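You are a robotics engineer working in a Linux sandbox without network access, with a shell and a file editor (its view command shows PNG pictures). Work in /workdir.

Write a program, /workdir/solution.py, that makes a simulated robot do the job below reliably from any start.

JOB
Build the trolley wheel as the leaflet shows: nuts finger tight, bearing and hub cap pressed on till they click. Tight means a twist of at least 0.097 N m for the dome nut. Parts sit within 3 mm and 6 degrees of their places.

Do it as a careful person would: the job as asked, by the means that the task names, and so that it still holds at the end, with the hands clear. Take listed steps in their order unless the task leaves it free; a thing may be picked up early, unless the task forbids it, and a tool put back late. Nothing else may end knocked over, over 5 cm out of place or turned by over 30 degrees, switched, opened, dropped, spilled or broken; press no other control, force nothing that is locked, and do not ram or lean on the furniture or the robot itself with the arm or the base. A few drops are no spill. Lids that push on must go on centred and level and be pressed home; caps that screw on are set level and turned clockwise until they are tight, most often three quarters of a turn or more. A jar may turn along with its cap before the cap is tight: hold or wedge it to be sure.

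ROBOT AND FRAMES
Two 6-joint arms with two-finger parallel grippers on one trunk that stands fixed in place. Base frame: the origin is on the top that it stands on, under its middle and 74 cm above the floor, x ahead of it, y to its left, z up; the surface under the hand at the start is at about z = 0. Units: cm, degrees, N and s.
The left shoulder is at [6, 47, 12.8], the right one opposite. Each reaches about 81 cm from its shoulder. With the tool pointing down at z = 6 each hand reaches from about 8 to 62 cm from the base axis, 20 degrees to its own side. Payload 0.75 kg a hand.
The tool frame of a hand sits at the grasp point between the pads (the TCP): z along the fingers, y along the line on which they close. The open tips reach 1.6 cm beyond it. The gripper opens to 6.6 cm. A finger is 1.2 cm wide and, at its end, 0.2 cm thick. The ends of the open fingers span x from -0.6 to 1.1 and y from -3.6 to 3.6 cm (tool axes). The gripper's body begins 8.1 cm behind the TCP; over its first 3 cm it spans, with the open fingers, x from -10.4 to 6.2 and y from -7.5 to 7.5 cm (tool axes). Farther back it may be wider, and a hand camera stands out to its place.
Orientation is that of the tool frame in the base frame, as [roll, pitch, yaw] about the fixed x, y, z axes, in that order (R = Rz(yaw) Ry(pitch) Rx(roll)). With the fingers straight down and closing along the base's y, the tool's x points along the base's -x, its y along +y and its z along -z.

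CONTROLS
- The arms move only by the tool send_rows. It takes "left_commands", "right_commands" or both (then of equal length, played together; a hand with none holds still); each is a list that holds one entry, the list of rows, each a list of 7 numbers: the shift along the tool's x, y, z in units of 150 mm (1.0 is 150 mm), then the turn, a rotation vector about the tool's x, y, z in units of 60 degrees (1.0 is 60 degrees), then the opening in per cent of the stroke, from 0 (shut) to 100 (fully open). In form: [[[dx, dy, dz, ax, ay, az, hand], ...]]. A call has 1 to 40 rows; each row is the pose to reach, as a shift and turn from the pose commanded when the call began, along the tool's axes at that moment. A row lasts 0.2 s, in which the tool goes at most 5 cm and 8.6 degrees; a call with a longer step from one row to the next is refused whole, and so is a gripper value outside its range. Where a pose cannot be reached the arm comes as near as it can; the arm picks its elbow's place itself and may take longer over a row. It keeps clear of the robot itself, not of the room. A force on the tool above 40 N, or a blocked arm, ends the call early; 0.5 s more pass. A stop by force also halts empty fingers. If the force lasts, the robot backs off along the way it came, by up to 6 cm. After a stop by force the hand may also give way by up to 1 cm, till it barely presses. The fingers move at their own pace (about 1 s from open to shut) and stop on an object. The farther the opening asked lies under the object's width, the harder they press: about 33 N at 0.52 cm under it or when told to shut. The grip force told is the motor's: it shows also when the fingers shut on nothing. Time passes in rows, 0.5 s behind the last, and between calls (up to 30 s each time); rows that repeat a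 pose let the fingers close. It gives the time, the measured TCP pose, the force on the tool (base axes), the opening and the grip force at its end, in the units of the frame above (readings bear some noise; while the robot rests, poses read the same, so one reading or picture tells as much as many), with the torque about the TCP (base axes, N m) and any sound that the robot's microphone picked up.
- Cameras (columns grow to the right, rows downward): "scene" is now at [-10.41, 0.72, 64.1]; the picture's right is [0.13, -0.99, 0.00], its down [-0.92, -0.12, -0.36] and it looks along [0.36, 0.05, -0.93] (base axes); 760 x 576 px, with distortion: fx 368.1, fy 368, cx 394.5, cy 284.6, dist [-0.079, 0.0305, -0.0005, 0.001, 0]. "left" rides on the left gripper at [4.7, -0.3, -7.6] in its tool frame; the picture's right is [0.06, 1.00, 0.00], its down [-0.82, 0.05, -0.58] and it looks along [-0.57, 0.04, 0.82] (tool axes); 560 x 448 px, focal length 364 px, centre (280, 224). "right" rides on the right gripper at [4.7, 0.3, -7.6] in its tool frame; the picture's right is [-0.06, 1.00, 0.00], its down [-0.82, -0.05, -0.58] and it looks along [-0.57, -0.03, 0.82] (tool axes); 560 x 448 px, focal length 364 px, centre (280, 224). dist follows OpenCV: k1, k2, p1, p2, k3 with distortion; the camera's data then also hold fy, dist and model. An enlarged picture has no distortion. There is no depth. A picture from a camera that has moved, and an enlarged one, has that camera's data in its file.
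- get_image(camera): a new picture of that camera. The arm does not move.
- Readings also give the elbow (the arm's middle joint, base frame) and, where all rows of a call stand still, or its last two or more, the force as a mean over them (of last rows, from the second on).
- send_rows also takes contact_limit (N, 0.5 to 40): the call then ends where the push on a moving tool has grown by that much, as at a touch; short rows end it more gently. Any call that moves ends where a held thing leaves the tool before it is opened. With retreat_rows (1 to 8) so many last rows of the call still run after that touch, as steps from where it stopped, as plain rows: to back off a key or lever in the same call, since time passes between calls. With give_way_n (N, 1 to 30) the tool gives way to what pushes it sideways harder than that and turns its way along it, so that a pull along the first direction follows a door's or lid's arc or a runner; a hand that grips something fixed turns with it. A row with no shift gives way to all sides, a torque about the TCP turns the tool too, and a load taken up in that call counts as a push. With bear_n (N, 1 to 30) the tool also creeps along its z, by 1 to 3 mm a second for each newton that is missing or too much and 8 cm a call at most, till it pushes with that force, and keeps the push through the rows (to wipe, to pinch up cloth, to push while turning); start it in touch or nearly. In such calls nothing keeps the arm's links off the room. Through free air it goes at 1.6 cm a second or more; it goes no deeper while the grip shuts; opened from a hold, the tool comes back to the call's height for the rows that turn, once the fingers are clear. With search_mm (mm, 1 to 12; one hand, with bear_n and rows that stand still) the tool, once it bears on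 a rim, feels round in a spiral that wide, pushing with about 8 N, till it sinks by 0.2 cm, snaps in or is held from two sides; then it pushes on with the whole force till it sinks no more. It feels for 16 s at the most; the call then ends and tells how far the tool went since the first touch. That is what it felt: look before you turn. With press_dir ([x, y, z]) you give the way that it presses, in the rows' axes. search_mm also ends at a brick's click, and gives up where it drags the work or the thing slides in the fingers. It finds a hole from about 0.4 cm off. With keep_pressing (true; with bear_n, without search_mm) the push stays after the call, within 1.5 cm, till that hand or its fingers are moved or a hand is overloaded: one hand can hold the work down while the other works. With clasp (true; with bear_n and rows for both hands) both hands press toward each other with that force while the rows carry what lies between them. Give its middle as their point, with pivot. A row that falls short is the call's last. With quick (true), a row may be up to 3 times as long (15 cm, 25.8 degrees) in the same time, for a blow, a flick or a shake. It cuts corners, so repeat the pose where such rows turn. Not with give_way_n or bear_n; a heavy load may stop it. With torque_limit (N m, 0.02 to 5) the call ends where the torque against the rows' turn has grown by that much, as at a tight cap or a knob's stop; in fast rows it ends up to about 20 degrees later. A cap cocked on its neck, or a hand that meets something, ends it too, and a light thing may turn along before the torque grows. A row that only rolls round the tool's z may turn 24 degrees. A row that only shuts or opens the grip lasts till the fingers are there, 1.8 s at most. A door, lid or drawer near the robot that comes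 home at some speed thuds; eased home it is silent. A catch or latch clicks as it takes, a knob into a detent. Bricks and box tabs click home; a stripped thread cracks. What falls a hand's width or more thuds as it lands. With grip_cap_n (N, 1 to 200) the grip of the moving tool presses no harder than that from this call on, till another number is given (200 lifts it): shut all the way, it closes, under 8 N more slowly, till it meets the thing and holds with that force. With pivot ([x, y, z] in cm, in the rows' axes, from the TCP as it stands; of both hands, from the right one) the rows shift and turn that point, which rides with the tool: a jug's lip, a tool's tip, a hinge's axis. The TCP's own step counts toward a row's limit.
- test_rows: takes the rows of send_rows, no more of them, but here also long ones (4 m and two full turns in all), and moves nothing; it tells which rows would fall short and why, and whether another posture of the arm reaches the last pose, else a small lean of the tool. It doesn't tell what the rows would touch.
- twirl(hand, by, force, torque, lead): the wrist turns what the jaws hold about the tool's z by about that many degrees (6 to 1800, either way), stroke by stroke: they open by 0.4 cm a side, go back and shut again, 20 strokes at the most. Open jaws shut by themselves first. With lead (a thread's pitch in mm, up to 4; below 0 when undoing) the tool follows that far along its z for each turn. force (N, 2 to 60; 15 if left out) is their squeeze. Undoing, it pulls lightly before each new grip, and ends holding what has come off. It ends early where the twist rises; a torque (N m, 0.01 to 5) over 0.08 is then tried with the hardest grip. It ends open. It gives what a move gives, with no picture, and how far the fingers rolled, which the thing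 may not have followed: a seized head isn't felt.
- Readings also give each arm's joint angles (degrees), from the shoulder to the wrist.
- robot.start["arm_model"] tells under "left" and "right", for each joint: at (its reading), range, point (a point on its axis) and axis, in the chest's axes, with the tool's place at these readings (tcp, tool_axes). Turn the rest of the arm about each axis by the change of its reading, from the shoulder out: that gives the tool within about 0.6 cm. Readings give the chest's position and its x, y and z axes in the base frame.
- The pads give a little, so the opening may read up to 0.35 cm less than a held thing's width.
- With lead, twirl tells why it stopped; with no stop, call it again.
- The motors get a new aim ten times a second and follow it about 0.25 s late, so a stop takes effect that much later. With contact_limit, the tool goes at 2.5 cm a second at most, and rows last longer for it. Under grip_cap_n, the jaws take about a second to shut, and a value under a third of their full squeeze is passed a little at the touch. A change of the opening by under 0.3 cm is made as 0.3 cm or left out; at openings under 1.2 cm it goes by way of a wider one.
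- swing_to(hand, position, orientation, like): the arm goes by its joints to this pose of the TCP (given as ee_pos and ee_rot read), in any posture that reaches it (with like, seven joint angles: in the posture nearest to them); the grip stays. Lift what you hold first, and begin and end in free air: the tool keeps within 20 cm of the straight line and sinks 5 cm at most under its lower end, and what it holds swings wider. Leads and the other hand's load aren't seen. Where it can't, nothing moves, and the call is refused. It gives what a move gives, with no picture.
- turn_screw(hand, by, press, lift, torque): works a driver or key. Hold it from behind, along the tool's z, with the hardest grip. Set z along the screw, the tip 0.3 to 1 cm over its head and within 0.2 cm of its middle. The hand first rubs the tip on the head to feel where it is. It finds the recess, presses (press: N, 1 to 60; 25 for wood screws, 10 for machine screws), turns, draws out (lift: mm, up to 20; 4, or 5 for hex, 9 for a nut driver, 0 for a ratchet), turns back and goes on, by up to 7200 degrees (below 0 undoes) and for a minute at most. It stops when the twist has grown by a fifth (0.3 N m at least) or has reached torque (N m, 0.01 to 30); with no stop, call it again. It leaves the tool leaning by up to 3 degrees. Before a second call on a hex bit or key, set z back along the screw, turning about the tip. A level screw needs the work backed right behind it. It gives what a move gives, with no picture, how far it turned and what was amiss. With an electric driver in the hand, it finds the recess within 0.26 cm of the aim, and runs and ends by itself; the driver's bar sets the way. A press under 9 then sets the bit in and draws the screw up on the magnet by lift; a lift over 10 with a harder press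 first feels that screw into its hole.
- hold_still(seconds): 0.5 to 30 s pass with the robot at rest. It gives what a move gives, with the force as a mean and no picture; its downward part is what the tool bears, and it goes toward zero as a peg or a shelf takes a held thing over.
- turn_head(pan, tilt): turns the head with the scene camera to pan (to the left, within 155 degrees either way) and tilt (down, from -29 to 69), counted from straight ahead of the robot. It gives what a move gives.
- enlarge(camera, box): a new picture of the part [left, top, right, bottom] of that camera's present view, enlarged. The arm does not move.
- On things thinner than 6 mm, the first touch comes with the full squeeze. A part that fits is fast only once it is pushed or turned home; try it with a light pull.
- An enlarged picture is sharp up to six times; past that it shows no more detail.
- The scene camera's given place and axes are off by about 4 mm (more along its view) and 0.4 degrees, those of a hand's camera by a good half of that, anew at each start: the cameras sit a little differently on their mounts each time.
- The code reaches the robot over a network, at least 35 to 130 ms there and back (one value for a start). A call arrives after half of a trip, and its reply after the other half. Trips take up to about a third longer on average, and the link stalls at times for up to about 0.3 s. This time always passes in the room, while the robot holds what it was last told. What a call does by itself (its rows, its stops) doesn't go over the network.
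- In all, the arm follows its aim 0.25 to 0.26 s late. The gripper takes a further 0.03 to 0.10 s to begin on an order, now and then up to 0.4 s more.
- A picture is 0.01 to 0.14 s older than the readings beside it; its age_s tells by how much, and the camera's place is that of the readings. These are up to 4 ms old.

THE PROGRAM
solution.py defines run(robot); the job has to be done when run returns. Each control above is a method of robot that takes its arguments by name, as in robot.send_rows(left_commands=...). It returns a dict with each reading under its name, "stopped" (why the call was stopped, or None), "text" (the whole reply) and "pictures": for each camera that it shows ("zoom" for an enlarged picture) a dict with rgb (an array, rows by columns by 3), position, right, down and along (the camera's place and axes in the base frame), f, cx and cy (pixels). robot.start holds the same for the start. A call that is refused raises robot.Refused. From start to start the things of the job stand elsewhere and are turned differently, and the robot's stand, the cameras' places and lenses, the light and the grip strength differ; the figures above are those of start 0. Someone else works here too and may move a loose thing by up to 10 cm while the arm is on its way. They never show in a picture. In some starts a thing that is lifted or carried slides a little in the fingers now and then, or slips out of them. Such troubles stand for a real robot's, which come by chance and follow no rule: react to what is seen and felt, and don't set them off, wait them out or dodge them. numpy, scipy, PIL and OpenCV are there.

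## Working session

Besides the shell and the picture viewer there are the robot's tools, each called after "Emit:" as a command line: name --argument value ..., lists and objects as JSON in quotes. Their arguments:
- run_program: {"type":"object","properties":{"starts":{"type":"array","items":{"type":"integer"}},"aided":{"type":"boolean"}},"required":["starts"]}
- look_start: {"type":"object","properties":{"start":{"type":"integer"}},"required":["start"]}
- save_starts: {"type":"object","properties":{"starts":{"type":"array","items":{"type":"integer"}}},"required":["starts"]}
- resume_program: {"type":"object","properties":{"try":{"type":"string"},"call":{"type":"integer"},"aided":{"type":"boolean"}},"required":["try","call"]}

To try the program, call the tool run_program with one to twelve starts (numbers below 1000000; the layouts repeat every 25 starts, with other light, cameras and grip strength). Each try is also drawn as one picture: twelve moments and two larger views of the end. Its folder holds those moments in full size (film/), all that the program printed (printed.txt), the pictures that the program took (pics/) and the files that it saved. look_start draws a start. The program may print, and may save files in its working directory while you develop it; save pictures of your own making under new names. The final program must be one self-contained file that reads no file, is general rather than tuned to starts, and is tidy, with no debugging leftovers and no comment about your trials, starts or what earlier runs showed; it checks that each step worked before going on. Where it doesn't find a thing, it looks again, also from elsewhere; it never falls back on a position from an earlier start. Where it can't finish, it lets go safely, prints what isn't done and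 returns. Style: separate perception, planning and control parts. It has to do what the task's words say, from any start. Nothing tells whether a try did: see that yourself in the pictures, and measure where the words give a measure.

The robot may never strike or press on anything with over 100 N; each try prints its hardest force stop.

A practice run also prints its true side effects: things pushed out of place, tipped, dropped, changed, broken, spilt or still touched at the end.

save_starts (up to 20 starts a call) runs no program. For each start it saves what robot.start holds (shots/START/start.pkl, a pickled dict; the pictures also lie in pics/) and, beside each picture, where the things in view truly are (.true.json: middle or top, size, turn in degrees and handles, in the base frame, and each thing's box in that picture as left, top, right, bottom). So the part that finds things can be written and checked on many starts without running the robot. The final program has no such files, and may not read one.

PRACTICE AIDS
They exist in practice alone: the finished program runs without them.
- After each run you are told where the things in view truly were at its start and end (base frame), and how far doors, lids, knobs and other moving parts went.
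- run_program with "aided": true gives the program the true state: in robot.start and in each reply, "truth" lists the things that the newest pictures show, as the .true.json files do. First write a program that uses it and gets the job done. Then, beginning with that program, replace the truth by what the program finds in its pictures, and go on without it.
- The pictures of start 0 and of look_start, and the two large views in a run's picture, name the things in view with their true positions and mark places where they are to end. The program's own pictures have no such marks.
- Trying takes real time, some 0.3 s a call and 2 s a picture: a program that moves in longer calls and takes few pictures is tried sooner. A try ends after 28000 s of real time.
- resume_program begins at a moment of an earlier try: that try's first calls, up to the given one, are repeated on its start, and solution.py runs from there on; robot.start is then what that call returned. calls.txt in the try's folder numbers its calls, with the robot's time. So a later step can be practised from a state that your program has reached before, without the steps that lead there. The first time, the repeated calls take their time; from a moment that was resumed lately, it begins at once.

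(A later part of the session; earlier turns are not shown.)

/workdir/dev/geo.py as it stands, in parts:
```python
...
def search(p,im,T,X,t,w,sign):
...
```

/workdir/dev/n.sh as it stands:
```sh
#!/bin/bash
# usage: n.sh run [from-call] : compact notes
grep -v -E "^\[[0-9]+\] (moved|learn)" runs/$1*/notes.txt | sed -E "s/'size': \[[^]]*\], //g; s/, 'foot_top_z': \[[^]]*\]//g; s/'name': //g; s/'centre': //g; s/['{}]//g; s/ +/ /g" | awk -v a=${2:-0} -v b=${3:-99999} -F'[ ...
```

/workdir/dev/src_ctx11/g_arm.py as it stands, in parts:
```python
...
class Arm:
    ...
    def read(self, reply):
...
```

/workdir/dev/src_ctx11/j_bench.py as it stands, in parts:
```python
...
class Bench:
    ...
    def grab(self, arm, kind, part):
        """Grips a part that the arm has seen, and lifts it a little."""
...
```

View /workdir/runs/059_start339/film.png

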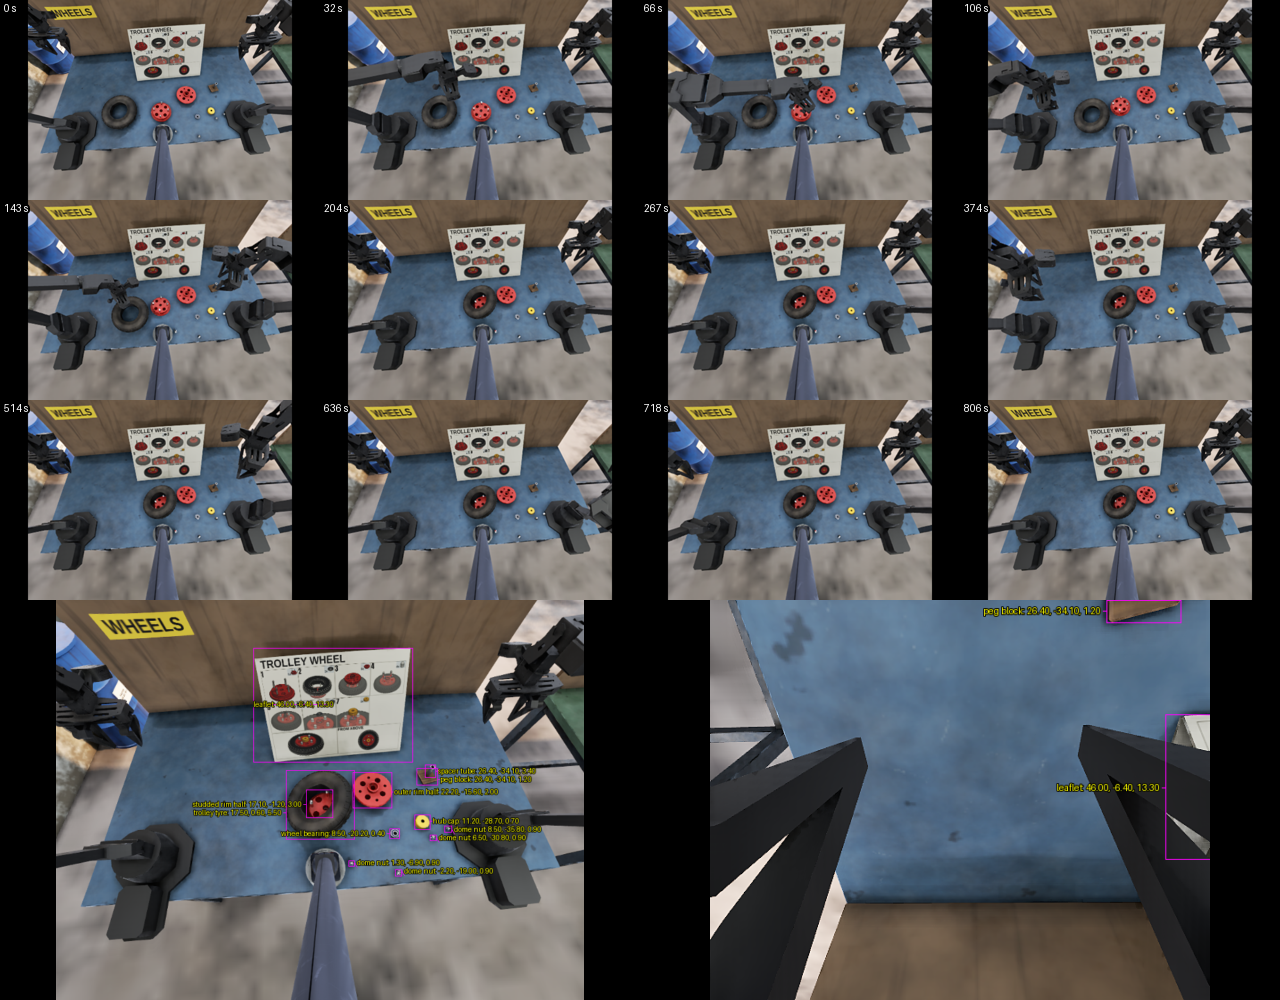

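```bash
cd /workdir && cat > /tmp/sl.py <<'E'
import re,glob
n=0;tot=0
for f in sorted(glob.glob('runs/0[3-5]*/notes.txt')):
    L=open(f).read().splitlines()
    if not any('===== finding' in l for l in L): continue
    tot+=1
    step=None;last=None;grab=None
    for i,l in enumerate(L):
        if '=====' in l: step=l.split('=====')[1]
        if '] moved' in l: last=l
        if 'grabbed' in l: grab=l
        if 'FAILURE' in l and 'held thing left' in l:
            n+=1
            end=open(f.replace('notes','printed')).read().strip().splitlines()[-1][:50]
            print(f[5:-10],step,'|',l[:6],re.search(r'row \d+',l).group(0),'| grab',grab[:6],'|',last[:48],'|',end)
print(n,tot)
E
python3 /tmp/sl.py; W=210 dev/n.sh 059_start346 335 362
```

```text
033_start153  the tyre | [59] F row 8 | grab [58] g | [57] moved left [25.83 31.74  4.  ] [ 0.01 -0.01 | The wheel is built.
033_start155  the tyre | [83] F row 6 | grab [76] g | [80] moved right [ 10.35 -30.71  24.31] [ 0.09 - | The wheel is built.
034_start176  the tyre | [98] F row 8 | grab [97] g | [96] moved right [ 15.54 -21.23   3.91] [ 0.08 - | The wheel is built.
036_start209  the outer half | [85] F row 8 | grab [84] g | [83] moved right [ 28.33 -22.4    4.56] [0.01 0. | The wheel is built.
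036_start209  the bearing | [621]  row 13 | grab [584]  | [615] moved right [18.46 -4.57 11.25] [-0.01  0. | The wheel is built.
040_start22  the tyre | [63] F row 5 | grab [56] g | [60] moved right [ 14.2  -17.58  24.5 ] [0.01 0. | The wheel is built.
051_start218  the bearing | [556]  row 10 | grab [553]  | [554] moved right [  9.67 -19.19   4.94] [ 0.1   | The wheel is built.
055_start302  the bearing | [687]  row 7 | grab [682]  | [683] moved right [  3.25 -10.04   4.67] [-0.01  | Stopped: no bearing was found. Not done: the beari
057_start335  the bearing | [675]  row 5 | grab [661]  | [674] moved right [16.97 -3.76 10.63] [-0.05  0. | Stopped: no bearing was found. Not done: the beari
059_start339  the tyre | [116]  row 14 | grab [109]  | [113] moved right [ 12.15 -19.94  24.5 ] [ 0.03  | Stopped: no tyre was found. Not done: the tyre, th
10 112
[336] grabbed dome nut [-0.03 0. 1.84] 1.22
[338] chose 0.38 [17.28 -0.97 8.26] 4.18 0.0
[340] locate held dome nut 0.78 21 [-0. 0.01 -0.03 0. 0. 0. ]
[341] locate wheel 0.92 161 [18.57 -4.62 0.04] 20.48 0.49
[349] refine 0.91 100 [-0.01 -0.07 -0.11 0.06 -0. 0.08]
[350] locate held dome nut 0.35 9 [-0.09 0.02 -0.08 0. 0. 0. ]
[350] hover miss [ 0.01 0.03 -0.05] [-0.34 0.19 0.03] (true, array([-0. , 0.16, 7.1 ]), 0)
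[351] TEXT send_rows [stopped in row 5 (right hand): the force on the tool passed its limit at 40 N (the readings are from after the stop); the commanded pose is now the measured one]
[351] force [1.0, 5.8, 3.0] [[-0.14 -0.36 -0.19 0.2 0.14 0.03]
 [-0.14 -0.24 -0.07 0.2 0.03 0.01]
 [-0.15 -0.11 0.01 0.2 -0.07 -0.01]
 [-0.16 0.02 0.07 0.21 -0.18 -0.03]
 [-0.17 0.15 0.11 0.21 -0.28 -0.05]
 [-0.17 0.28 0.15 0.23 -0.38 -0.07]
 [-0.17 0.28 0.15 0.23 -0.38 -0.07]]
[352] turned back (nut, [17.2, -0.9, 6.7], 0, rel, 31, wheel, [18.6, -4.6], -70.0)
[353] turned back (nut, [17.0, -1.0, 10.3], 2, rel, 63, wheel, [18.7, -4.7], -66.0)
[353] FAILURE the right arm was stopped: stopped in row 5 (right hand): the force on the tool passed its limit at 40 N (the readings are from after the stop); the commanded pose is now the measured one
[358] chose 1.89 [ 28.06 -15.96 1.92] 0.03 0.24
```

```bash
cd /workdir && cat src/c_parts.py src/d_find.py
```

```text
# ======================================================================================
# Perception: the parts' shapes. Each part's frame is at the middle of its underside.
# ======================================================================================
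RIM_FACE = 2.6
FLANGE_TOP, POCKET_FLOOR, STUD_TOP, BOSS_TOP = 5.2, 5.8, 6.0, 6.6
STUD_PLACES = [3.9 * direction(90 * k) for k in range(4)]
HOLE_PLACES = [3.3 * direction(90 * k + 45) for k in range(4)]


def seen_past(points, eye, radius, height):
    """Which points show through a round opening at `height`."""
    crossing = along_rays(points, eye, height)
    return (np.hypot(crossing[:, 0], crossing[:, 1]) < radius) | (points[:, 2] > height)


def studded_edges(eye):
    edges = [circle(place + 2.5 * UP, 0.86, "R", 1) for place in HOLE_PLACES]
    edges.append(circle(2.5 * UP, 0.75, "R", 1))
    edges += [circle(place + STUD_TOP * UP, 0.29, "grey", 0, 12, 0.3) for place in STUD_PLACES]
    edges.append(outline(eye, [(5.8, 0.1), (5.8, 0.75), (4.75, 2.35), (4.5, 2.6)], "red", -1, weight=0.5))
    return edges


def tyred_edges(eye):
    """The studded half as it shows inside the tyre."""
    edges = [edge.only(seen_past(edge.points, eye, TYRE_BORE - 0.1, TYRE_BEAD)) for edge in studded_edges(eye)[:-1]]
    drum = circle(2.35 * UP, 4.75, "red", -1, 64, 0.5)
    bead = circle(TYRE_BEAD * UP, TYRE_BORE, "red", -1, 64, 0.1)
    return edges + [drum.only(seen_past(drum.points, eye, TYRE_BORE - 0.1, TYRE_BEAD) & (drum.outward @ eye < 0)),
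                    bead.only(bead.outward @ eye > TYRE_BORE + 0.1 * eye[2])]


def outer_edges(eye):
    edges = [circle(place + RIM_FACE * UP, 0.85, "R", 1) for place in HOLE_PLACES]
    edges += [circle(place + RIM_FACE * UP, 0.435, "R", 1, 20) for place in STUD_PLACES]
    edges.append(outline(eye, [(5.8, 1.8), (5.8, 2.42), (5.58, 2.6)], "red", -1))
    return edges


def joined_edges(eye):
    """The outer half as it shows on the wheel, in the wheel's frame."""
    edges = [circle(place + FLANGE_TOP * UP, 0.85, "R", 1) for place in HOLE_PLACES]
    for place in STUD_PLACES:
        tip = circle(place + STUD_TOP * UP, 0.29, "red", 1, 16)
        edges.append(tip.only(tip.outward @ (eye - place) < 1.5))
    return edges + [circle(BOSS_TOP * UP, 1.3, "red", 1, 32, 0.5),
                    outline(eye, [(5.8, 4.4), (5.8, 5.02), (5.58, FLANGE_TOP)], "red", -1)]


TYRE_BORE, TYRE_BEAD = 4.87, 4.15
TYRE_TREAD = [(8.8, 0.33), (9.45, 0.8), (9.8, 1.3), (9.97, 2.0), (9.97, 3.0), (9.8, 3.7), (9.45, 4.2), (8.8, 4.67),
              (7.8, 4.98)]


def tyre_edges(eye):
    far, near = (circle(TYRE_BEAD * UP, TYRE_BORE, *looks, 72) for looks in (("log", 1), ("colour", -1)))
    bottom = circle(0.85 * UP, TYRE_BORE, "colour", -1, 72)
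    wall_seen = far.outward @ eye < TYRE_BORE
    return [far.only(wall_seen), near.only(~wall_seen),
            bottom.only(seen_past(bottom.points, eye, TYRE_BORE, TYRE_BEAD)), outline(eye, TYRE_TREAD, "blue", 1, 144)]


NUT_FLATS, NUT_HEX, NUT_HEIGHT = 1.3, 0.9, 1.75
DOME_CENTRE, DOME_RADIUS = 1.15 * UP, 0.59


def dome_outline(eye, centre, axis):
    ray = unit(eye - centre)
    across = unit(np.cross(axis, ray))
    out = spokes(40)[:20] @ np.array([across, np.cross(ray, across), ray])
    return Edge(centre + DOME_RADIUS * out, np.cross(ray, out), out, "log", 0, 0.5)


def nut_edges(eye):
    corners = [NUT_FLATS / np.sqrt(3) * direction(60 * k) for k in range(7)]
    faces = [direction(60 * k + 30) for k in range(6)]
    shown = [face @ eye > NUT_FLATS / 2 + 0.05 * eye[2] for face in faces]
    edges = [dome_outline(eye, DOME_CENTRE, UP)]
    for k, face in enumerate(faces):
        top = segment(corners[k] + NUT_HEX * UP, corners[k + 1] + NUT_HEX * UP, face, "grey", -1, 8)
        ray = (eye - top.points) / np.linalg.norm(eye - top.points, axis=1, keepdims=True)
        beside_dome = np.linalg.norm(np.cross(DOME_CENTRE - top.points, ray), axis=1) > DOME_RADIUS + 0.02
        edges.append(top.only(beside_dome | shown[k]))
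        if shown[k]:
            edges.append(segment(corners[k], corners[k + 1], face, "log", 0, 8))
        if shown[k] or shown[k - 1]:
            edges.append(segment(corners[k] + 0.1 * UP, corners[k] + 0.85 * UP, np.cross(UP, eye), "log", 0, 4, 0.5))
    return edges


def nut_top_edges(eye):
    """The corners and the dome of a nut whose flats are covered or mirror what is round them."""
    return [edge.only(edge.points[:, 2] >= NUT_HEX) for edge in nut_edges(eye)]


BEARING_WIDTH, BEARING_HEIGHT = 2.6, 0.8


def bearing_edges(eye):
    top = BEARING_HEIGHT * UP
    return [circle(top, 1.22, "R", -1, 40, 0.3), circle(top, 1.1, "R", 1, 40), circle(top, 0.75, "R", -1, 32),
            circle(top, 0.51, "R", 1, 24, 0.3)]


CAP_WIDTH, CAP_HEIGHT = 4.0, 1.4


def cap_edges(eye):
    hole = circle(CAP_HEIGHT * UP, 0.55, "R", 1, 32)
    return [outline(eye, [(2.01, 0.0), (2.01, 1.2), (1.82, 1.4)], "yellow", -1, 64), hole]


TUBE_WIDTH, TUBE_LENGTH = 1.4, 4.8


def tube_top_edges(eye):
    return [circle(TUBE_LENGTH * UP, 0.51, "grey", 1, 32), circle(TUBE_LENGTH * UP, 0.634, "grey", -1, 32, 0.2)]


def tube_edges(eye):
    edges = tube_top_edges(eye)
    for side in (-1, 1):
        out = direction(heading(eye) + side * np.degrees(np.arccos(0.7 / max(np.hypot(eye[0], eye[1]), 0.8))))
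        edges.append(segment(0.7 * out + 0.2 * UP, 0.7 * out + 4.4 * UP, out, "log", 0, 16, 0.5))
    foot = circle(0.05 * UP, 0.7, "log", 0, 32, 0.5)
    return edges + [foot.only(foot.outward @ eye > 0.7)]


def lying_nut_edges(eye):
    """A nut on one of its flats, with the dome towards x."""
    foot, neck, half = -0.9, 0.1, NUT_FLATS / np.sqrt(12)
    edges = [segment((x, -half, NUT_FLATS), (x, half, NUT_FLATS), AHEAD, "R", 0) for x in (foot, neck)]
    for side in (-1, 1):
        for y, z, looks in ((half, NUT_FLATS, ("R", 0, 10)), (2 * half, NUT_FLATS / 2, ("log", 0, 5, 0.3))):
            edges.append(segment((foot, side * y, z), (neck, side * y, z), [0, side, 0], *looks))
    return edges + [dome_outline(eye, np.array([DOME_CENTRE[2] - NUT_HEIGHT / 2, 0, NUT_FLATS / 2]), AHEAD)]


def lying_tube_edges(eye):
    """The tube with its axis along x."""
    middle = 0.7 * UP
    across = unit(np.cross(AHEAD, eye - middle))
    out = spokes(24)[:12] @ np.array([across, np.cross(across, AHEAD), AHEAD])
    edges = []
    for side in (-1, 1):
        flank = middle + 0.7 * side * across
        edges.append(segment(flank - 2.2 * AHEAD, flank + 2.2 * AHEAD, side * across, "steel", -1, 16))
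        edges.append(Edge(middle + side * TUBE_LENGTH / 2 * AHEAD + 0.66 * out, np.cross(AHEAD, out),
                          np.tile(side * AHEAD, (len(out), 1)), "steel", -1))
    return edges


class Mark:
    """How a part looks from above: a channel's level, from 0 to 1, within each of several radii round its
    axis, at some height over the table. None is any level. `least` is the correlation that it takes, with
    the share `in_view` of it showing. The axis of a lying part has a `length`."""

    def __init__(self, channel, height, least, rings, length=0.0, in_view=0.7):
        self.channel, self.height, self.least, self.in_view = channel, height, least, in_view
        self.step, self.templates = (rings[0][0] + length / 2) / 22, []
        for yaw in range(0, 180 if length else 1, 12):
            along, across = np.tensordot(turn_z(yaw)[:2, :2], self.step * np.mgrid[-22:23, -22:23], 1)
            distance = np.hypot(np.maximum(np.abs(along) - length / 2, 0), across)
            self.templates.append(np.full(distance.shape, np.nan, np.float32))
            for radius, level in rings:
                self.templates[-1][distance < radius] = level


RIM_RINGS = [(7.3, 0), (6.3, None), (5.3, 1), (4.3, None), (2.3, 1), (1.0, None)]
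TYRE_RINGS = [(12.5, 1), (10.7, None), (9.3, 0), (5.2, None)]


class Kind:
    """A kind of part. `level` is the height of its underside before it is picked up, `posts` are the
    (radius, top) of cylinders that enclose it, and `grain` is the size of its finest edges.
    It is gripped where it is `width` wide, with the fingertips `tips` above its underside. A fit has to
    find the share `good` of its edges. A part that has fallen over is a kind of its own, `fallen` from another."""

    def __init__(self, name, edges, mark, posts, grain, symmetry=0, width=0.0, tips=0.0, level=0.0, good=0.5,
                 fallen=None):
        self.name, self.edges, self.mark, self.posts, self.grain = name, edges, mark, posts, grain
        self.symmetry, self.width, self.tips, self.level, self.good = symmetry, width, tips, level, good
        self.radius, self.height = np.max(posts, 0)
        self.large, self.lies, self.stood_up = self.radius > 5, fallen is not None, fallen or self

    def posts_at(self, position, margin):
        return [(position[0], position[1], radius + margin, -5.0, self.level + top + 0.2) for radius, top in self.posts]


STUDDED = Kind("studded half", studded_edges, Mark("red", 2.6, 0.75, RIM_RINGS),
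               [(5.8, 2.6), (4.3, 6.0)], 0.15, 90, width=4.9, tips=1.9)
TYRE = Kind("tyre", tyre_edges, Mark("blue", 4.0, 0.7, TYRE_RINGS + [(2.5, 1)]),
            [(10.0, 4.0), (9.0, 5.0)], 0.25, width=5.15, tips=2.3, good=0.35)
OUTER = Kind("outer half", outer_edges, STUDDED.mark, [(5.8, 2.6), (1.7, 4.0)], 0.15, 90, width=3.4, tips=2.9)
NUT = Kind("dome nut", nut_edges, Mark("R", 1.35, 0.6, [(1.6, 0), (0.9, None), (0.45, 1)], in_view=0.95),
           [(0.75, NUT_HEIGHT)], 0.04, 60, width=NUT_FLATS, tips=0.27, good=0.3)
TUBE = Kind("spacer tube", tube_edges, Mark("R", 5.8, 0.6, [(1.0, 0.35), (0.7, 1), (0.52, 0)]),
            [(0.7, TUBE_LENGTH), (3.5, 0.0)], 0.04, width=TUBE_WIDTH, tips=3.6, level=1.0)
BEARING = Kind("bearing", bearing_edges, Mark("R", 0.8, 0.6, [(1.7, 0.2), (1.3, 1), (1.1, 0), (0.75, 1), (0.51, 0)]),
               [(1.3, BEARING_HEIGHT)], 0.04, width=BEARING_WIDTH, tips=0.35)
CAP = Kind("hub cap", cap_edges, Mark("yellow", 1.4, 0.72, [(3.2, 0), (2.3, None), (1.8, 1), (0.7, None), (0.45, 0)]),
           [(2.0, CAP_HEIGHT)], 0.08, width=CAP_WIDTH, tips=0.45)
LYING_NUT = Kind("lying dome nut", lying_nut_edges, NUT.mark,
                 [(1.0, NUT_FLATS)], 0.05, 360, width=1.5, tips=0.2, good=0.45, fallen=NUT)
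LYING_TUBE = Kind("lying spacer tube", lying_tube_edges,
                  Mark("steel", 1.1, 0.72, [(1.4, 0), (0.9, None), (0.5, 1)], length=3.8),
                  [(2.5, TUBE_WIDTH)], 0.08, 180, width=TUBE_WIDTH, tips=0.2, fallen=TUBE)
TYRED = Kind("wheel", tyred_edges, Mark("red", 3.5, 0.7, [(9.0, 0), (6.5, None), (2.6, 1)]),
             TYRE.posts + [(4.3, 6.0)], 0.15, 90)
JOINED = Kind("wheel", joined_edges, Mark("red", FLANGE_TOP, 0.7, RIM_RINGS[:4]), TYRE.posts + [(4.7, 8.0)], 0.15, 90)

# Bare steel mirrors the table, so these kinds have faint edges and plain marks.
FAINT = (NUT, LYING_NUT, LYING_TUBE)
# The kinds that a loose part may turn out to be, in the order in which to try them.
SHAPES = {NUT: (LYING_NUT, NUT), TUBE: (TUBE, LYING_TUBE)}
# Kinds that pass for another, unless they fit clearly better than it.
LOOKALIKES = {STUDDED: (OUTER, 0.0), LYING_NUT: (NUT, 0.08)}
# The height of the underside of each part on the hub.
SEATS = {TUBE: 0.9, BEARING: POCKET_FLOOR, CAP: 5.5}
# What shows of a small part on the wheel, and the height of the point in it that keeps to the seat's axis.
TOPS = {NUT: (nut_top_edges, 1.0), TUBE: (tube_top_edges, TUBE_LENGTH), BEARING: (bearing_edges, 0.5),
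        CAP: (cap_edges, 0.0)}


# ======================================================================================
# Perception: finding parts
# ======================================================================================
TABLE = np.array([(x, y, 0.0) for x in range(-10, 45, 2) for y in range(-54, 55, 2)])
TOLERANCES = (0.25, 0.6)  # a strict and a lenient edge fit are both tried


def correlate(view, seen, template, in_view):
    """How well a template (NaN: any value) matches a view, at each place where a share `in_view` of it is seen."""
    used = np.isfinite(template).astype(np.float32)
    pattern = np.nan_to_num(template)
    seen = seen.astype(np.float32)
    view = (view - view.mean()) * seen

    def slide(image, kernel):
        return cv2.filter2D(image, -1, kernel, borderType=cv2.BORDER_CONSTANT)

    count = np.maximum(slide(seen, used), 1)
    view_sum, pattern_sum = slide(view, used), slide(seen, pattern)
    view_spread = np.maximum(slide(view * view, used) - view_sum ** 2 / count, 0) + 50 * count
    pattern_spread = np.maximum(slide(seen, pattern * pattern) - pattern_sum ** 2 / count, 0) + 1e-3 * count
    score = (slide(view, pattern) - view_sum * pattern_sum / count) / np.sqrt(view_spread * pattern_spread)
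    return score * (count > in_view * used.sum())


def marks_in(picture, mark):
    """(score, point) for the places over the table where a picture shows a mark."""
    area = TABLE[picture.pinpoints(TABLE + mark.height * UP)]
    if not len(area):
        return []
    x, y = np.meshgrid(*(np.arange(area[:, axis].min() - 3, area[:, axis].max() + 3, mark.step) for axis in (0, 1)))
    grid = np.stack([x, y, np.full_like(x, mark.height)], -1)
    view, seen = sample(picture.channel(mark.channel), picture.pixels(grid)), picture.pinpoints(grid)
    score = np.max([correlate(view, seen, template, mark.in_view) for template in mark.templates], 0)
    peaks = (score > mark.least) & (score == cv2.dilate(score, np.ones(mark.templates[0].shape, np.uint8)))
    return list(zip(score[peaks], grid[peaks]))


def tiles_of(picture):
    """Overlapping boxes of a picture that, enlarged, show the table finely enough for the small parts."""
    area = TABLE[picture.pinpoints(TABLE)]
    if not len(area):
        return []
    pixels, whole = picture.pixels(area), np.array([picture.width, picture.height])
    distance = np.median(np.linalg.norm(area - picture.camera[:3, 3], axis=1))
    size = whole / np.clip(distance / picture.focal[0] / 0.05, 1.5, 6)
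    cells = np.unique((pixels - pixels.min(0)) // (0.8 * size), axis=0)
    middles = np.clip(pixels.min(0) + (cells + 0.5) * 0.8 * size, size / 2, whole - size / 2)
    return [[int(value) for value in np.r_[middle - size / 2, middle + size / 2]] for middle in middles]


def spot_parts(look, wanted, posts):
    """Where parts seem to stand in a camera's view, the likeliest first. `look` takes a picture of a box or of
    the whole, `wanted` tells how many of each kind are sought, and what lies on `posts` or on a part of an
    earlier kind is passed over."""
    whole = look()
    tiles = [] if all(kind.large for kind in wanted) else [look(box) for box in tiles_of(whole)]
    posts, spots = list(posts), {kind: [] for kind in wanted}
    for kind in wanted:
        marks = [mark for picture in ([whole] if kind.large else tiles) for mark in marks_in(picture, kind.mark)]
        if kind in (*FAINT, CAP):  # the leaflet's pictures, which stand beyond, pass for these
            marks = [mark for mark in marks if abs(mark[1][0] - 15) < 22]
        for _, point in sorted(marks, key=lambda mark: -mark[0]):
            ray = along_rays(point, whole.camera[:3, 3], np.arange(0, 7, 0.5)[:, None])
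            if len(spots[kind]) < wanted[kind] and clearance(point[None] if kind.large else ray, posts) > 0:
                note("spotted", kind.name, _, point)
                spots[kind].append(np.r_[point[:2], kind.level])
                posts += kind.posts_at(point, 0.5)
    keep(picture=whole, tag="survey")
    return spots


def locate(picture, kind, guess, spread, tilt=0.3):
    """Fits a part that is within `spread` cm and `tilt` degrees of the pose `guess`. Gives None if it is not there."""
    starts = [(guess, spread if kind.large else 0.4)]
    if not kind.large:
        starts += [(standing(point * [1, 1, 0] + kind.level * UP), 0.4) for _, point in marks_in(picture, kind.mark)
                   if flat_distance(point, guess[:3, 3]) < spread]
    sizes = (1,) if kind in FAINT else (0.94, 1, 1.06)  # faint edges do not tell the distance
    yaws, fits = np.arange(0, max(kind.symmetry, 1), 6), []
    for start, reach in starts:
        place = inverse(picture.camera) @ start
        leeway = (0.5, 0.5, 0.25 if kind in FAINT else 0.12 * place[2, 3], tilt, tilt, 6 if kind.symmetry else 0.01)
        for rough in sweep_edges(picture, place, kind.edges, (reach, reach), kind.grain, yaws, sizes)[:3]:
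            fits += [fit_edges(picture, rough, kind.edges, leeway, 2.5 * kind.grain, each) for each in TOLERANCES]
    fit = max(fits, key=lambda fit: fit.count)
    note("locate", kind.name, fit.share, fit.count, fit.pose[:3, 3], yaw_of(fit.pose), tilt_of(fit.pose))
    keep(picture=picture, tag=kind.name, kind=kind.edges.__name__, guess=guess, place=fit.place, spread=spread, tilt=tilt)
    return fit if fit.share > kind.good and fit.count > 15 else None


def refine(picture, kind, guess):
    """Fits a large part that is within a few millimetres of the pose `guess`. Gives None if it is not there."""
    place = inverse(picture.camera) @ guess
    starts = [place] + sweep_edges(picture, place, kind.edges, (0.6, 0.6), kind.grain / 2)
    fit = max((fit_edges(picture, start, kind.edges, (0.3, 0.3, 0.1, 0.3, 0.3, 0.7), 0.3, tolerance)
               for start in starts for tolerance in TOLERANCES), key=lambda fit: fit.count)
    note("refine", fit.share, fit.count, difference(fit.pose, guess) * [1, 1, 1, 57, 57, 57])
    keep(picture=picture, tag="closely", kind=kind.edges.__name__, guess=guess, place=fit.place)
    return fit if fit.share > 0.35 and fit.count > 20 else None


def locate_held(picture, kind, guess):
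    """Fits a small part that the fingers hold along its y, so that it can only have slid or tipped in its x-z plane."""
    edges, tips, leeway, good = kind.edges, (0, -8, 8), (0.2, 0.03, 0.2, 0.2, 6.0, 0.1), 0.35
    if kind is NUT:
        edges, tips, leeway, good = nut_top_edges, (0,), (0.2, 0.02, 0.05, 0.2, 0.2, 0.1), 0.175
    fits = []
    for tip in tips:
        place = inverse(picture.camera) @ guess @ pose(rotation=turn_y(tip))
        rough, = sweep_edges(picture, place, edges, (0.06, 0.6), kind.grain / 2)
        fits += [fit_edges(picture, rough, edges, leeway, 2.5 * kind.grain, tolerance) for tolerance in TOLERANCES]
    fit = max(fits, key=lambda fit: fit.count)
    note("locate held", kind.name, fit.share, fit.count, difference(inverse(guess) @ fit.pose, np.eye(4)) * [1, 1, 1, 57, 57, 57])
    keep(picture=picture, tag="held " + kind.name, kind=edges.__name__, guess=guess, place=fit.place)
    return fit if fit.share > good else None


def locate_over_seat(picture, kind, seat, most):
    """The pose of a small part that stands up to `most` over its seat; None if it is not on the seat's axis.
    The bearing and the cap may be cocked."""
    edges, top = TOPS[kind]
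    eye, cocked = picture.camera[:3, 3], kind in (BEARING, CAP)
    leeway = (0.3, 0.3, 0.5, *[8 if cocked else 0.3] * 2, 6 if kind.symmetry else 0.01)
    starts = [pose(height * UP) for height in np.arange(0.1, most, 0.5)]
    starts += [pose(0.5 * UP, turn(lean)) for lean in np.radians(20) * spokes(8) if cocked]
    fits = []
    for start in starts:
        place = inverse(picture.camera) @ seat @ start
        rough = sweep_edges(picture, place, edges, (0.15 + 0.15 * most, 0.15 + 0.35 * most), kind.grain,
                            np.arange(0, kind.symmetry + 1, 6))
        fits += [fit_edges(picture, each, edges, leeway, 2.5 * kind.grain) for each in rough[:3]]
    fit = max(fits, key=lambda fit: fit.count)
    heights = np.arange(-0.6, most + 0.6, 0.02)
    ray = along_rays(apply(fit.pose, top * UP), eye, seat[2, 3] + top + heights[:, None])
    aside = np.linalg.norm(ray[:, :2] - seat[:2, 3], axis=1)
    note("height", kind.name, fit.share, fit.count, heights[aside.argmin()], aside.min(), tilt_of(fit.pose))
    keep(picture=picture, tag="seated " + kind.name, kind=edges.__name__, guess=seat, place=fit.place)
    if fit.share < 0.38 or aside.min() > 0.2 + 0.01 * tilt_of(fit.pose):
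        return None
    return pose(seat[:3, 3] + heights[aside.argmin()] * UP, fit.pose[:3, :3])
```

```bash
cd /workdir && cat src/a_base.py src/b_edges.py; cat dev/lib.py dev/z_dev.py dev/xa.py
```

```text
"""Builds the trolley wheel: tyre, outer rim half, four dome nuts, spacer tube, bearing, hub cap.

Lengths are in cm. A pose is a 4 x 4 matrix. The file has four parts: geometry, perception,
control and planning.
"""
import contextlib
import re

import cv2
import numpy as np
from scipy.spatial.transform import Rotation

# ======================================================================================
# Geometry
# ======================================================================================
AHEAD, _, UP = np.eye(3)


def unit(vector):
    return vector / np.linalg.norm(vector)


def pose(position=(0, 0, 0), rotation=None):
    result = np.eye(4)
    result[:3, 3] = position
    if rotation is not None:
        result[:3, :3] = rotation
    return result


def turn(rotvec):
    return Rotation.from_rotvec(rotvec).as_matrix()


def turn_z(degrees):
    return turn([0, 0, np.radians(degrees)])


def turn_y(degrees):
    return turn([0, np.radians(degrees), 0])


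def rotvec_of(rotation):
    return Rotation.from_matrix(rotation).as_rotvec()


def inverse(frame):
    return pose(-frame[:3, :3].T @ frame[:3, 3], frame[:3, :3].T)


def apply(frame, points):
    return np.asarray(points, float) @ frame[:3, :3].T + frame[:3, 3]


def nudge(step):
    """The pose for a small step: a shift followed by a rotation vector in radians."""
    return pose(step[:3], turn(step[3:]))


def difference(goal, now):
    """The shift and rotation vector from one pose to another, in the axes they are given in."""
    return np.r_[goal[:3, 3] - now[:3, 3], rotvec_of(goal[:3, :3] @ now[:3, :3].T)]


def raised(frame, height):
    return pose([0, 0, height]) @ frame


def heading(vector):
    return float(np.degrees(np.arctan2(vector[1], vector[0])))


def direction(degrees):
    return np.array([np.cos(np.radians(degrees)), np.sin(np.radians(degrees)), 0.0])


def wrap(angle, period=360.0):
    return (angle + period / 2) % period - period / 2


def yaw_of(frame):
    return heading(frame[:3, 0])


def tilt_of(frame):
    return float(np.degrees(np.arccos(min(1.0, abs(frame[2, 2])))))


def flat_distance(a, b):
    return float(np.hypot(a[0] - b[0], a[1] - b[1]))


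def standing(position, yaw=0.0):
    """The pose of a part that stands upright."""
    return pose(position, turn_z(yaw))


def pointing_down(position, facing, pitch=0.0):
    """The pose of a tool with its fingers down and its camera looking towards `facing`."""
    return pose(position, turn_z(facing) @ turn_y(pitch) @ np.diag([-1.0, 1.0, -1.0]))


def facing_of(tool):
    return heading(tool[:3, 1]) - 90.0


def spokes(count):
    angle = (np.arange(count) + 0.5) * 2 * np.pi / count
    return np.c_[np.cos(angle), np.sin(angle), np.zeros(count)]


def along_rays(points, eye, height):
    """Where the rays from `eye` through the points pass a height."""
    share = (height - eye[2]) / np.minimum(points[..., 2:] - eye[2], -1.0)
    return eye + (points - eye) * share


def clearance(points, posts):
    """How far points stay outside upright cylinders (x, y, radius, bottom, top); below zero is inside one."""
    x, y, radius, bottom, top = np.array(posts, float).T[:, :, None]
    aside = np.hypot(points[:, 0] - x, points[:, 1] - y) - radius
    return float(np.maximum(aside, np.maximum(points[:, 2] - top, bottom - points[:, 2])).min())


# ======================================================================================
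# Perception: pictures and edge fitting
# ======================================================================================
class Picture:
    """One picture with its camera. `camera` is the camera's pose in the base frame, and `aim_error` the degrees
    by which that may be off."""

    def __init__(self, data):
        self.rgb = np.asarray(data["rgb"], np.float32)
        self.height, self.width = self.rgb.shape[:2]
        self.focal = np.array([data["f"], data.get("fy", data["f"])], float)
        self.centre = np.array([data["cx"], data["cy"]], float) - 0.5
        self.dist = data.get("dist")
        u, _, v = np.linalg.svd(np.c_[data["right"], data["down"], data["along"]])
        self.camera, self.aim_error = pose(data["position"], u @ v), 0.4
        self.hidden = np.zeros((self.height, self.width), np.float32)
        self._channels = {}

    def project(self, points):
        """Pixels of points given in the camera's frame."""
        depth = np.maximum(points[..., 2:], 0.5)
        xy = np.clip(points[..., :2] / depth, -3, 3)
        if self.dist is not None:
            k1, k2, p1, p2, k3 = self.dist
            x, y = xy[..., 0], xy[..., 1]
            r2 = x * x + y * y
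            gain = 1 + r2 * (k1 + r2 * (k2 + r2 * k3))
            xy = np.stack([x * gain + 2 * p1 * x * y + p2 * (r2 + 2 * x * x),
                           y * gain + p1 * (r2 + 2 * y * y) + 2 * p2 * x * y], -1)
        return xy * self.focal + self.centre

    def pixels(self, points):
        """Pixels of points given in the base frame."""
        return self.project(apply(inverse(self.camera), points))

    def shows(self, pixels, margin=1.0):
        u, v = pixels[..., 0], pixels[..., 1]
        inside = (u > margin) & (u < self.width - 1 - margin) & (v > margin) & (v < self.height - 1 - margin)
        return inside & (sample(self.hidden, pixels) < 0.01)

    def pinpoints(self, points):
        """Whether the picture shows points from near and steeply enough to tell their places on the table."""
        rays = self.camera[:3, 3] - points
        sharply = np.radians(self.aim_error) * (rays ** 2).sum(-1) < 2.5 * rays[..., 2]
        return self.shows(self.pixels(points)) & sharply

    def box_round(self, point, radius):
        """The box to enlarge so as to show `radius` cm round a point; None if that takes the whole view."""
        size = np.array([self.width, self.height])
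        depth = max(apply(inverse(self.camera), point)[2], 1.0)
        half = size / self.height * max(1.15 * radius * self.focal[0] / depth, self.height / 10)
        if half[1] > 0.45 * self.height:
            return None
        middle = np.clip(self.pixels(point), half, size - half)
        return [int(value) for value in np.r_[middle - half, middle + half]]

    def hide(self, points):
        """Marks the outline of points in the camera's frame as blocked from view."""
        hull = cv2.convexHull(self.project(points).astype(np.float32))
        cv2.fillConvexPoly(self.hidden, np.round(hull).astype(np.int32), 1.0)

    def hide_part(self, kind, part):
        """Marks a small part, at a pose in the base frame, as blocked from view."""
        ring = (kind.posts[0][0] + 0.15) * spokes(16)
        self.hide(apply(inverse(self.camera) @ part, np.r_[ring - 0.1 * UP, ring + kind.height * UP]))

    def channel(self, name):
        if name not in self._channels:
            r, g, b = cv2.split(cv2.GaussianBlur(self.rgb, (0, 0), 0.7))
            self._channels[name] = {
                "R": lambda: r,
                "grey": lambda: (r + g + b) / 3,
                "steel": lambda: np.minimum(r, b),
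                "red": lambda: r - (g + b) / 2,
                "yellow": lambda: (r + g) / 2 - b,
                "blue": lambda: 60 * np.log((b + 8) / (r + 8)),
                "colour": lambda: np.maximum(b - 0.6 * r, r - 0.6 * b),
                "log": lambda: 100 * np.log((r + g + b) / 3 + 20),
            }[name]()
        return self._channels[name]

    def slopes(self, name, blur, border):
        """The gradient of a channel, blurred by some pixels, inside a border of zeros."""
        image = cv2.GaussianBlur(self.channel(name), (0, 0), 0.6 * blur)
        slope = np.dstack([cv2.Sobel(image, -1, 1, 0), cv2.Sobel(image, -1, 0, 1)]) * blur / 3
        slope[cv2.dilate(self.hidden, np.ones((3, 3))) > 0] = 0
        return np.pad(slope, ((border, border), (border, border), (0, 0)))


def sample(image, pixels):
    shape = pixels.shape[:-1]
    grid = np.asarray(pixels, np.float32).reshape(-1, shape[-1], 2)
    values = cv2.remap(image, grid[..., 0], grid[..., 1], cv2.INTER_LINEAR, borderMode=cv2.BORDER_REPLICATE)
    return values.reshape(shape + image.shape[2:])


class Edge:
    """Points along an edge of a part. `sign` tells whether `channel` rises (1) or falls (-1)
    towards `outward`; 0 takes either."""

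    def __init__(self, points, along, outward, channel, sign, weight=1.0):
        self.points, self.along, self.outward = points, along, outward
        self.channel, self.sign, self.weight = channel, sign, weight

    def only(self, keep):
        return Edge(self.points[keep], self.along[keep], self.outward[keep], self.channel, self.sign, self.weight)


def circle(centre, radius, channel, sign, count=32, weight=1.0):
    out = spokes(count)
    return Edge(np.asarray(centre) + radius * out, np.cross(UP, out), out, channel, sign, weight)


def outline(eye, profile, channel, sign, count=96, weight=1.0):
    """The silhouette of a turned part with a convex (radius, height) profile, seen from `eye`."""
    out = spokes(count)
    radius, height = np.asarray(profile, float).T
    slope = (radius - (out @ eye)[:, None]) / np.maximum(eye[2] - height, 0.1)
    pick = slope.argmax(1)
    points = out * radius[pick, None] + UP * height[pick, None]
    return Edge(points, np.cross(UP, out), out, channel, sign, weight)


def segment(start, end, outward, channel, sign, count=8, weight=1.0):
    start, end = np.asarray(start, float), np.asarray(end, float)
    share = ((np.arange(count) + 0.5) / count)[:, None]
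    along = (end - start) / np.linalg.norm(end - start)
    return Edge(start + share * (end - start), np.tile(along, (count, 1)), np.tile(outward, (count, 1)),
                channel, sign, weight)


def edge_in_picture(picture, place, edge):
    """The pixels of an edge's points, and the outward normals there."""
    if not len(edge.points):
        return np.zeros((0, 2)), np.zeros((0, 2))
    pixels = picture.project(apply(place, edge.points))
    along = picture.project(apply(place, edge.points + 0.01 * edge.along)) - pixels
    outward = picture.project(apply(place, edge.points + 0.01 * edge.outward)) - pixels
    normal = along[:, ::-1] * [1, -1] / (np.linalg.norm(along, axis=1, keepdims=True) + 1e-9)
    return pixels, normal * np.sign((normal * outward).sum(1, keepdims=True))


def match_edge(picture, place, edge, reach):
    """Looks across an edge, `reach` pixels each way, for where the picture has it.
    Gives the points in view, their pixels as found, the normals and the edge's contrast there."""
    pixels, normal = edge_in_picture(picture, place, edge)
    offsets = np.arange(-reach - 1.0, reach + 1.01, 0.5)
    line = pixels[:, None] + offsets[:, None] * normal[:, None]
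    side = normal[:, None, ::-1] * [1, -1]
    image = picture.channel(edge.channel)
    values = (sample(image, line - side) + sample(image, line) + sample(image, line + side)) / 3
    rise = values[:, 2:] - values[:, :-2]
    rise = rise * edge.sign if edge.sign else np.abs(rise)
    peak = (rise[:, 1:-1] >= rise[:, 2:]) & (rise[:, 1:-1] >= rise[:, :-2])
    merit = np.where(peak, rise[:, 1:-1], 0) * (1 - 0.5 * (offsets[2:-2] / (reach + 0.5)) ** 2)
    best = merit.argmax(1) + 1
    rows = np.arange(len(best))
    before, top, after = rise[rows, best - 1], rise[rows, best], rise[rows, best + 1]
    shift = offsets[best + 1] + 0.25 * np.clip((before - after) / np.minimum(before - 2 * top + after, -1e-6), -2, 2)
    found = pixels + shift[:, None] * normal
    seen = picture.shows(pixels, 2) & picture.shows(found, 2)
    contrast = np.where(merit.max(1) > 0, top, 0)
    return edge.points[seen], found[seen], normal[seen], contrast[seen]


class Fit:
    """A part as fitted in a picture: `place` is its pose in the camera's frame, `share` the part
    of its edge points in view that were found, `count` their number."""

    def __init__(self, picture, place, share, count):
        self.picture, self.place, self.share, self.count = picture, place, share, count

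    @property
    def pose(self):
        return self.picture.camera @ self.place


def fit_edges(picture, guess, edges_of, leeway, reach, tolerance=0.25, faint=3.0):
    """Refines the pose `guess` (camera frame) of a part whose edges, for an eye at some point in the
    part's frame, are given by `edges_of`. `leeway` is how far the guess may be off along and about
    the part's axes (cm, degrees); `reach` is how far edges are first sought (cm), and those that lie beyond
    the share `tolerance` of that count less."""
    leeway = np.r_[leeway[:3], np.radians(leeway[3:])]
    scale = picture.focal[0] / np.linalg.norm(guess[:3, 3])
    reaches = [max(2.0, reach * scale)]
    while reaches[-1] > 2.0:
        reaches.append(max(2.0, reaches[-1] * 0.6))
    step, share, count = np.zeros(6), 0.0, 0
    for pixels in [reaches[0]] + reaches + [2.0]:
        place = guess @ nudge(step)
        edges = [edge for edge in edges_of(inverse(place)[:3, 3]) if len(edge.points)]
        matches = [match_edge(picture, place, edge, round(pixels)) for edge in edges]
        if sum(len(match[0]) for match in matches) < 12:
            return Fit(picture, place, 0.0, 0)
        points, found, normal, contrast = (np.concatenate(column) for column in zip(*matches))
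        trust = np.concatenate([edge.weight * np.clip(match[3] / (3 * faint), 0, 1) * (match[3] > faint)
                                for edge, match in zip(edges, matches)])

        def misses(at):
            return ((picture.project(apply(guess @ nudge(at), points)) - found) * normal).sum(1)

        for _ in range(4):
            miss = misses(step)
            slope = np.stack([(misses(step + 1e-4 * axis) - miss) / 1e-4 for axis in np.eye(6)], 1)
            weight = trust / (1 + (miss / max(0.5, tolerance * (pixels - 2) + 0.5)) ** 2) ** 2 / (0.5 * pixels) ** 2
            step = step - np.linalg.solve(slope.T @ (weight[:, None] * slope) + np.diag(leeway ** -2),
                                          slope.T @ (weight * miss) + step / leeway ** 2)
        good = (np.abs(misses(step)) < 1.0) & (contrast > faint)
        share, count = float(good.mean()), int(good.sum())
    return Fit(picture, guess @ nudge(step), share, count)


def sweep_edges(picture, guess, edges_of, spread, grain, yaws=(0,), sizes=(1.0,), strong=25.0):
    """Slides a part's edges over the picture in steps of `grain`, up to `spread` (cm across, cm up and down)
    from the pose `guess` (camera frame), at several yaws and distances. Gives the poses found, the best first."""
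    scale = picture.focal[0] / guess[2, 3]
    stride = max(1, round(grain * scale))
    shifts = np.arange(-int(max(spread) * scale / stride), int(max(spread) * scale / stride) + 1) * stride
    allowed = np.outer(np.abs(shifts) <= spread[1] * scale, np.abs(shifts) <= spread[0] * scale)
    slopes, results = {}, []
    for yaw in yaws:
        for size in sizes:
            place = pose(guess[:3, 3] / size, guess[:3, :3] @ turn_z(yaw))
            total, weights = np.zeros((len(shifts),) * 2, np.float32), 1e-9
            for edge in edges_of(inverse(place)[:3, 3]):
                if edge.channel not in slopes:
                    slopes[edge.channel] = picture.slopes(edge.channel, stride, shifts[-1] + 1)
                for pixel, normal in zip(*edge_in_picture(picture, place, edge)):
                    column, row = np.round(pixel).astype(int) + 1
                    if 0 < column <= picture.width and 0 < row <= picture.height:
                        window = slopes[edge.channel][row::stride, column::stride][:len(shifts), :len(shifts)]
                        rise, skew = window @ normal, np.abs(window @ [normal[1], -normal[0]])
                        rise = (rise * edge.sign if edge.sign else np.abs(rise)) - skew
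                        total += edge.weight * np.clip(rise / strong, 0, 1) ** 0.5
                    weights += edge.weight
            row, column = np.unravel_index(np.where(allowed, total, -1).argmax(), total.shape)
            moved = place[:3, 3] + np.r_[[shifts[column], shifts[row]] / picture.focal * place[2, 3], 0]
            results.append((total[row, column] / weights, pose(moved, place[:3, :3])))
    return [place for _, place in sorted(results, key=lambda result: -result[0])]


import glob,pickle,sys
for _f in sorted(glob.glob('/workdir/src/[a-y]_*.py')): exec(compile(open(_f).read(),_f,'exec'))
sys.path.insert(0,'/workdir/dev')
from mont import mont
np.set_printoptions(precision=2,suppress=True,linewidth=170)
def draw(pic,place=None,edges_of=None,k=1,im=None,col=(0,255,0)):
    if im is None:
        im=pic.rgb[...,::-1].copy(); im[...,0]+=60*pic.hidden
        im=cv2.resize(np.clip(im,0,255).astype('u1'),None,fx=k,fy=k,interpolation=cv2.INTER_CUBIC)
    if place is not None:
        for e in edges_of(inverse(place)[:3,3]):
            for u in pic.project(apply(place,e.points)): cv2.circle(im,tuple(int(v) for v in np.round(((u+.5)*k-.5)*16)),12,col,-1,cv2.LINE_AA,4)
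    return im
def toolpose(r,h): return pose(r[h+'_ee_pos'],Rotation.from_euler('xyz',r[h+'_ee_rot'],degrees=True).as_matrix())
def plot(x,y,c=None,title='',W=560,H=150,line=True):
    x,y=np.asarray(x,float),np.asarray(y,float); im=np.full((H,W,3),255,'u1'); lo,hi=y.min(),y.max()+1e-6
    px=45+(x-x.min())/(np.ptp(x)+1e-9)*(W-55); py=H-10-(y-lo)/(hi-lo)*(H-22)
    for v in np.linspace(lo,hi,4):
        yy=int(H-10-(v-lo)/(hi-lo)*(H-22)); cv2.line(im,(45,yy),(W,yy),(220,220,220)); cv2.putText(im,f'{v:.2f}',(0,yy+4),0,.4,(0,0,0))
    if line: cv2.polylines(im,[np.c_[px,py].astype('i4')],False,(150,150,150))
    for i in range(len(x)): cv2.circle(im,(int(px[i]),int(py[i])),3,(0,0,0) if c is None else c[i],-1)
    cv2.putText(im,title+f' [{x.min():.1f}..{x.max():.1f}]',(60,10),0,.4,(0,100,0)); return im
def note(*a): pass
def keep(**k): pass
def unpic(d):
    p=Picture.__new__(Picture); p.rgb=d['rgb'].astype('f4'); p.height,p.width=p.rgb.shape[:2]; p.focal=d['focal'];p.centre=d['centre'];p.camera=d['camera'];p.dist=d['dist'];p._channels={};p.aim_error=0.4
    p.hidden=np.unpackbits(d['hidden'])[:p.height*p.width].reshape(p.height,p.width).astype('f4'); return p
def kept(run):
    f=open(glob.glob(f'/workdir/runs/{run}*')[0]+'/keep.pkl','rb'); K=[]
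    while f.peek(1): K+=pickle.load(f)
    for k in K:
        if 'pic' in k: k['pic']=unpic(k['pic'])
    return K
import pickle,time,traceback,base64,zlib,copy
np.set_printoptions(precision=2,suppress=True,linewidth=200)
_LOG=[None,None,0]
def note(*a):
    if _LOG[0]: print(f'[{_LOG[2]}]',*[round(float(x),2) if isinstance(x,(float,np.floating)) else x for x in a],file=_LOG[0],flush=True)
_KEEP=[]; _CK={}; _B=[None]
def keep(**k):
    if 'picture' in k:
        p=k.pop('picture'); k['pic']=dict(rgb=p.rgb.astype('u1'),focal=p.focal,centre=p.centre,camera=p.camera.copy(),dist=p.dist,hidden=np.packbits(p.hidden>0))
    k['call']=_LOG[2]
    with open('keep.pkl','ab') as f: pickle.dump([k],f)
def _kinds(): return {k:v for k,v in globals().items() if isinstance(v,Kind)}
def _enc(x,b):
    if isinstance(x,Kind): return ('K',[k for k,v in _kinds().items() if v is x][0])
    if isinstance(x,Arm): return ('A',x.side)
    if isinstance(x,Load): return ('L',_enc(vars(x),b))
    if isinstance(x,dict): return {_enc(k,b):_enc(v,b) for k,v in x.items()}
    if isinstance(x,list): return [_enc(v,b) for v in x]
    return copy.deepcopy(x)
def _dec(x,b):
    if isinstance(x,tuple) and len(x)==2 and isinstance(x[0],str) and x[0]=='K': return _kinds()[x[1]]
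    if isinstance(x,tuple) and len(x)==2 and isinstance(x[0],str) and x[0]=='A': return b.arms[x[1]=='right']
    if isinstance(x,tuple) and len(x)==2 and isinstance(x[0],str) and x[0]=='L': l=Load.__new__(Load); vars(l).update(_dec(x[1],b)); return l
    if isinstance(x,dict): return {_dec(k,b):_dec(v,b) for k,v in x.items()}
    if isinstance(x,list): return [_dec(v,b) for v in x]
    return x
def _snap():
    b=_B[0]
    if b is None or not hasattr(b,'shunned'): return
    _CK[_LOG[2]]=dict(b=_enc({k:v for k,v in vars(b).items() if k not in('robot','arms')},b),
        arms=[(_enc({k:v for k,v in vars(a).items() if k not in('robot','chain','lens','calibration','reply')},b),_enc({k:v for k,v in vars(a.calibration).items() if k!='chain'},b)) for a in b.arms])
_read=Arm.read
def _read2(s,r): s.reply=r; return _read(s,r)
Arm.read=_read2
_init=Builder.__init__
def _init2(s,r): _B[0]=s; _init(s,r)
Builder.__init__=_init2
def resumed(robot):
    st,ck,call=pickle.loads(zlib.decompress(base64.b64decode(CHECKPOINT))); now=robot.start
    for p in st['pictures'].values(): p['rgb']=np.zeros(p['rgb'],'u1')
    robot.start=st; b=Builder(robot); vars(b).update(_dec(ck['b'],b)); _LOG[2]=call
    for a,(x,c) in zip(b.arms,ck['arms']): vars(a).update(_dec(x,b)); vars(a.calibration).update(c)
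    r=robot.hold_still(seconds=.5)
    for a in b.arms: a.read(r)
    return b
class Spy:
    def __init__(s,r): s._r=r; s.start=r.start; s.Refused=r.Refused; s.truth=r.start.get('truth')
    def __getattr__(s,n):
        f=getattr(s._r,n)
        def g(**k):
            _snap()
            try: r=f(**k)
            except s.Refused as e: note('REFUSED',n,e); raise
            _LOG[2]+=1
            if r.get('truth'): s.truth=r['truth']
            extra=[l for l in r['text'].split('\n') if not l.startswith(('clock','left_','right_','chest','head pan','left joints','right joints','taken','every row','stops so far')) and 'times; it has' not in l]
            if extra and n!='test_rows': note('TEXT',n,{a:b for a,b in k.items() if 'commands' not in a and a not in('position','like','orientation')},extra)
            return r
        return g
def truth(robot,name): return [t for t in (robot.truth or []) if t['name']==name]
TRUE={'dome nut':'dome nut','spacer tube':'spacer tube','bearing':'wheel bearing','hub cap':'hub cap'}
def true_miss(robot,kind,spot):
    w=truth(robot,'studded rim half') or truth(robot,'outer rim half'); p=truth(robot,TRUE[kind.name])
    if not w or not p: return None
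    c=np.array(w[0]['centre'])*[1,1,0]; r=np.hypot(*spot[:2])
    goals=[c+r*direction(w[0]['yaw']+90*k) for k in range(4)]
    t=max(p,key=lambda t:t['centre'][2]); d=min((np.array(t['centre'])-g for g in goals),key=lambda d:np.hypot(*d[:2]))
    return 'true',d,t['tilt']
def true_nut(robot,anchor):
    w=truth(robot,'studded rim half'); p=truth(robot,'dome nut')
    if not w or not p: return None
    t=min(p,key=lambda t:flat_distance(t['centre'],anchor[:3,3]))
    return 'nut',t['centre'],t['tilt'],'rel',round(wrap(t['yaw']-w[0]['yaw'])),'wheel',w[0]['centre'][:2],w[0]['yaw']
def devrun(robot,f):
    _LOG[0]=open('notes.txt','w'); t=time.time(); spy=Spy(robot)
    try: f(spy)
    except Exception: note(traceback.format_exc()); print(traceback.format_exc()[-200:])
    note('real',time.time()-t,'cpu',time.process_time(),'MB',__import__('resource').getrusage(0).ru_maxrss//1024); _snap()
    st=dict(spy.start); st.pop('truth',0); st['pictures']={k:dict(p,rgb=p['rgb'].shape) for k,p in st['pictures'].items()}
    pickle.dump((st,_CK),open('ck.pkl','wb'))
```

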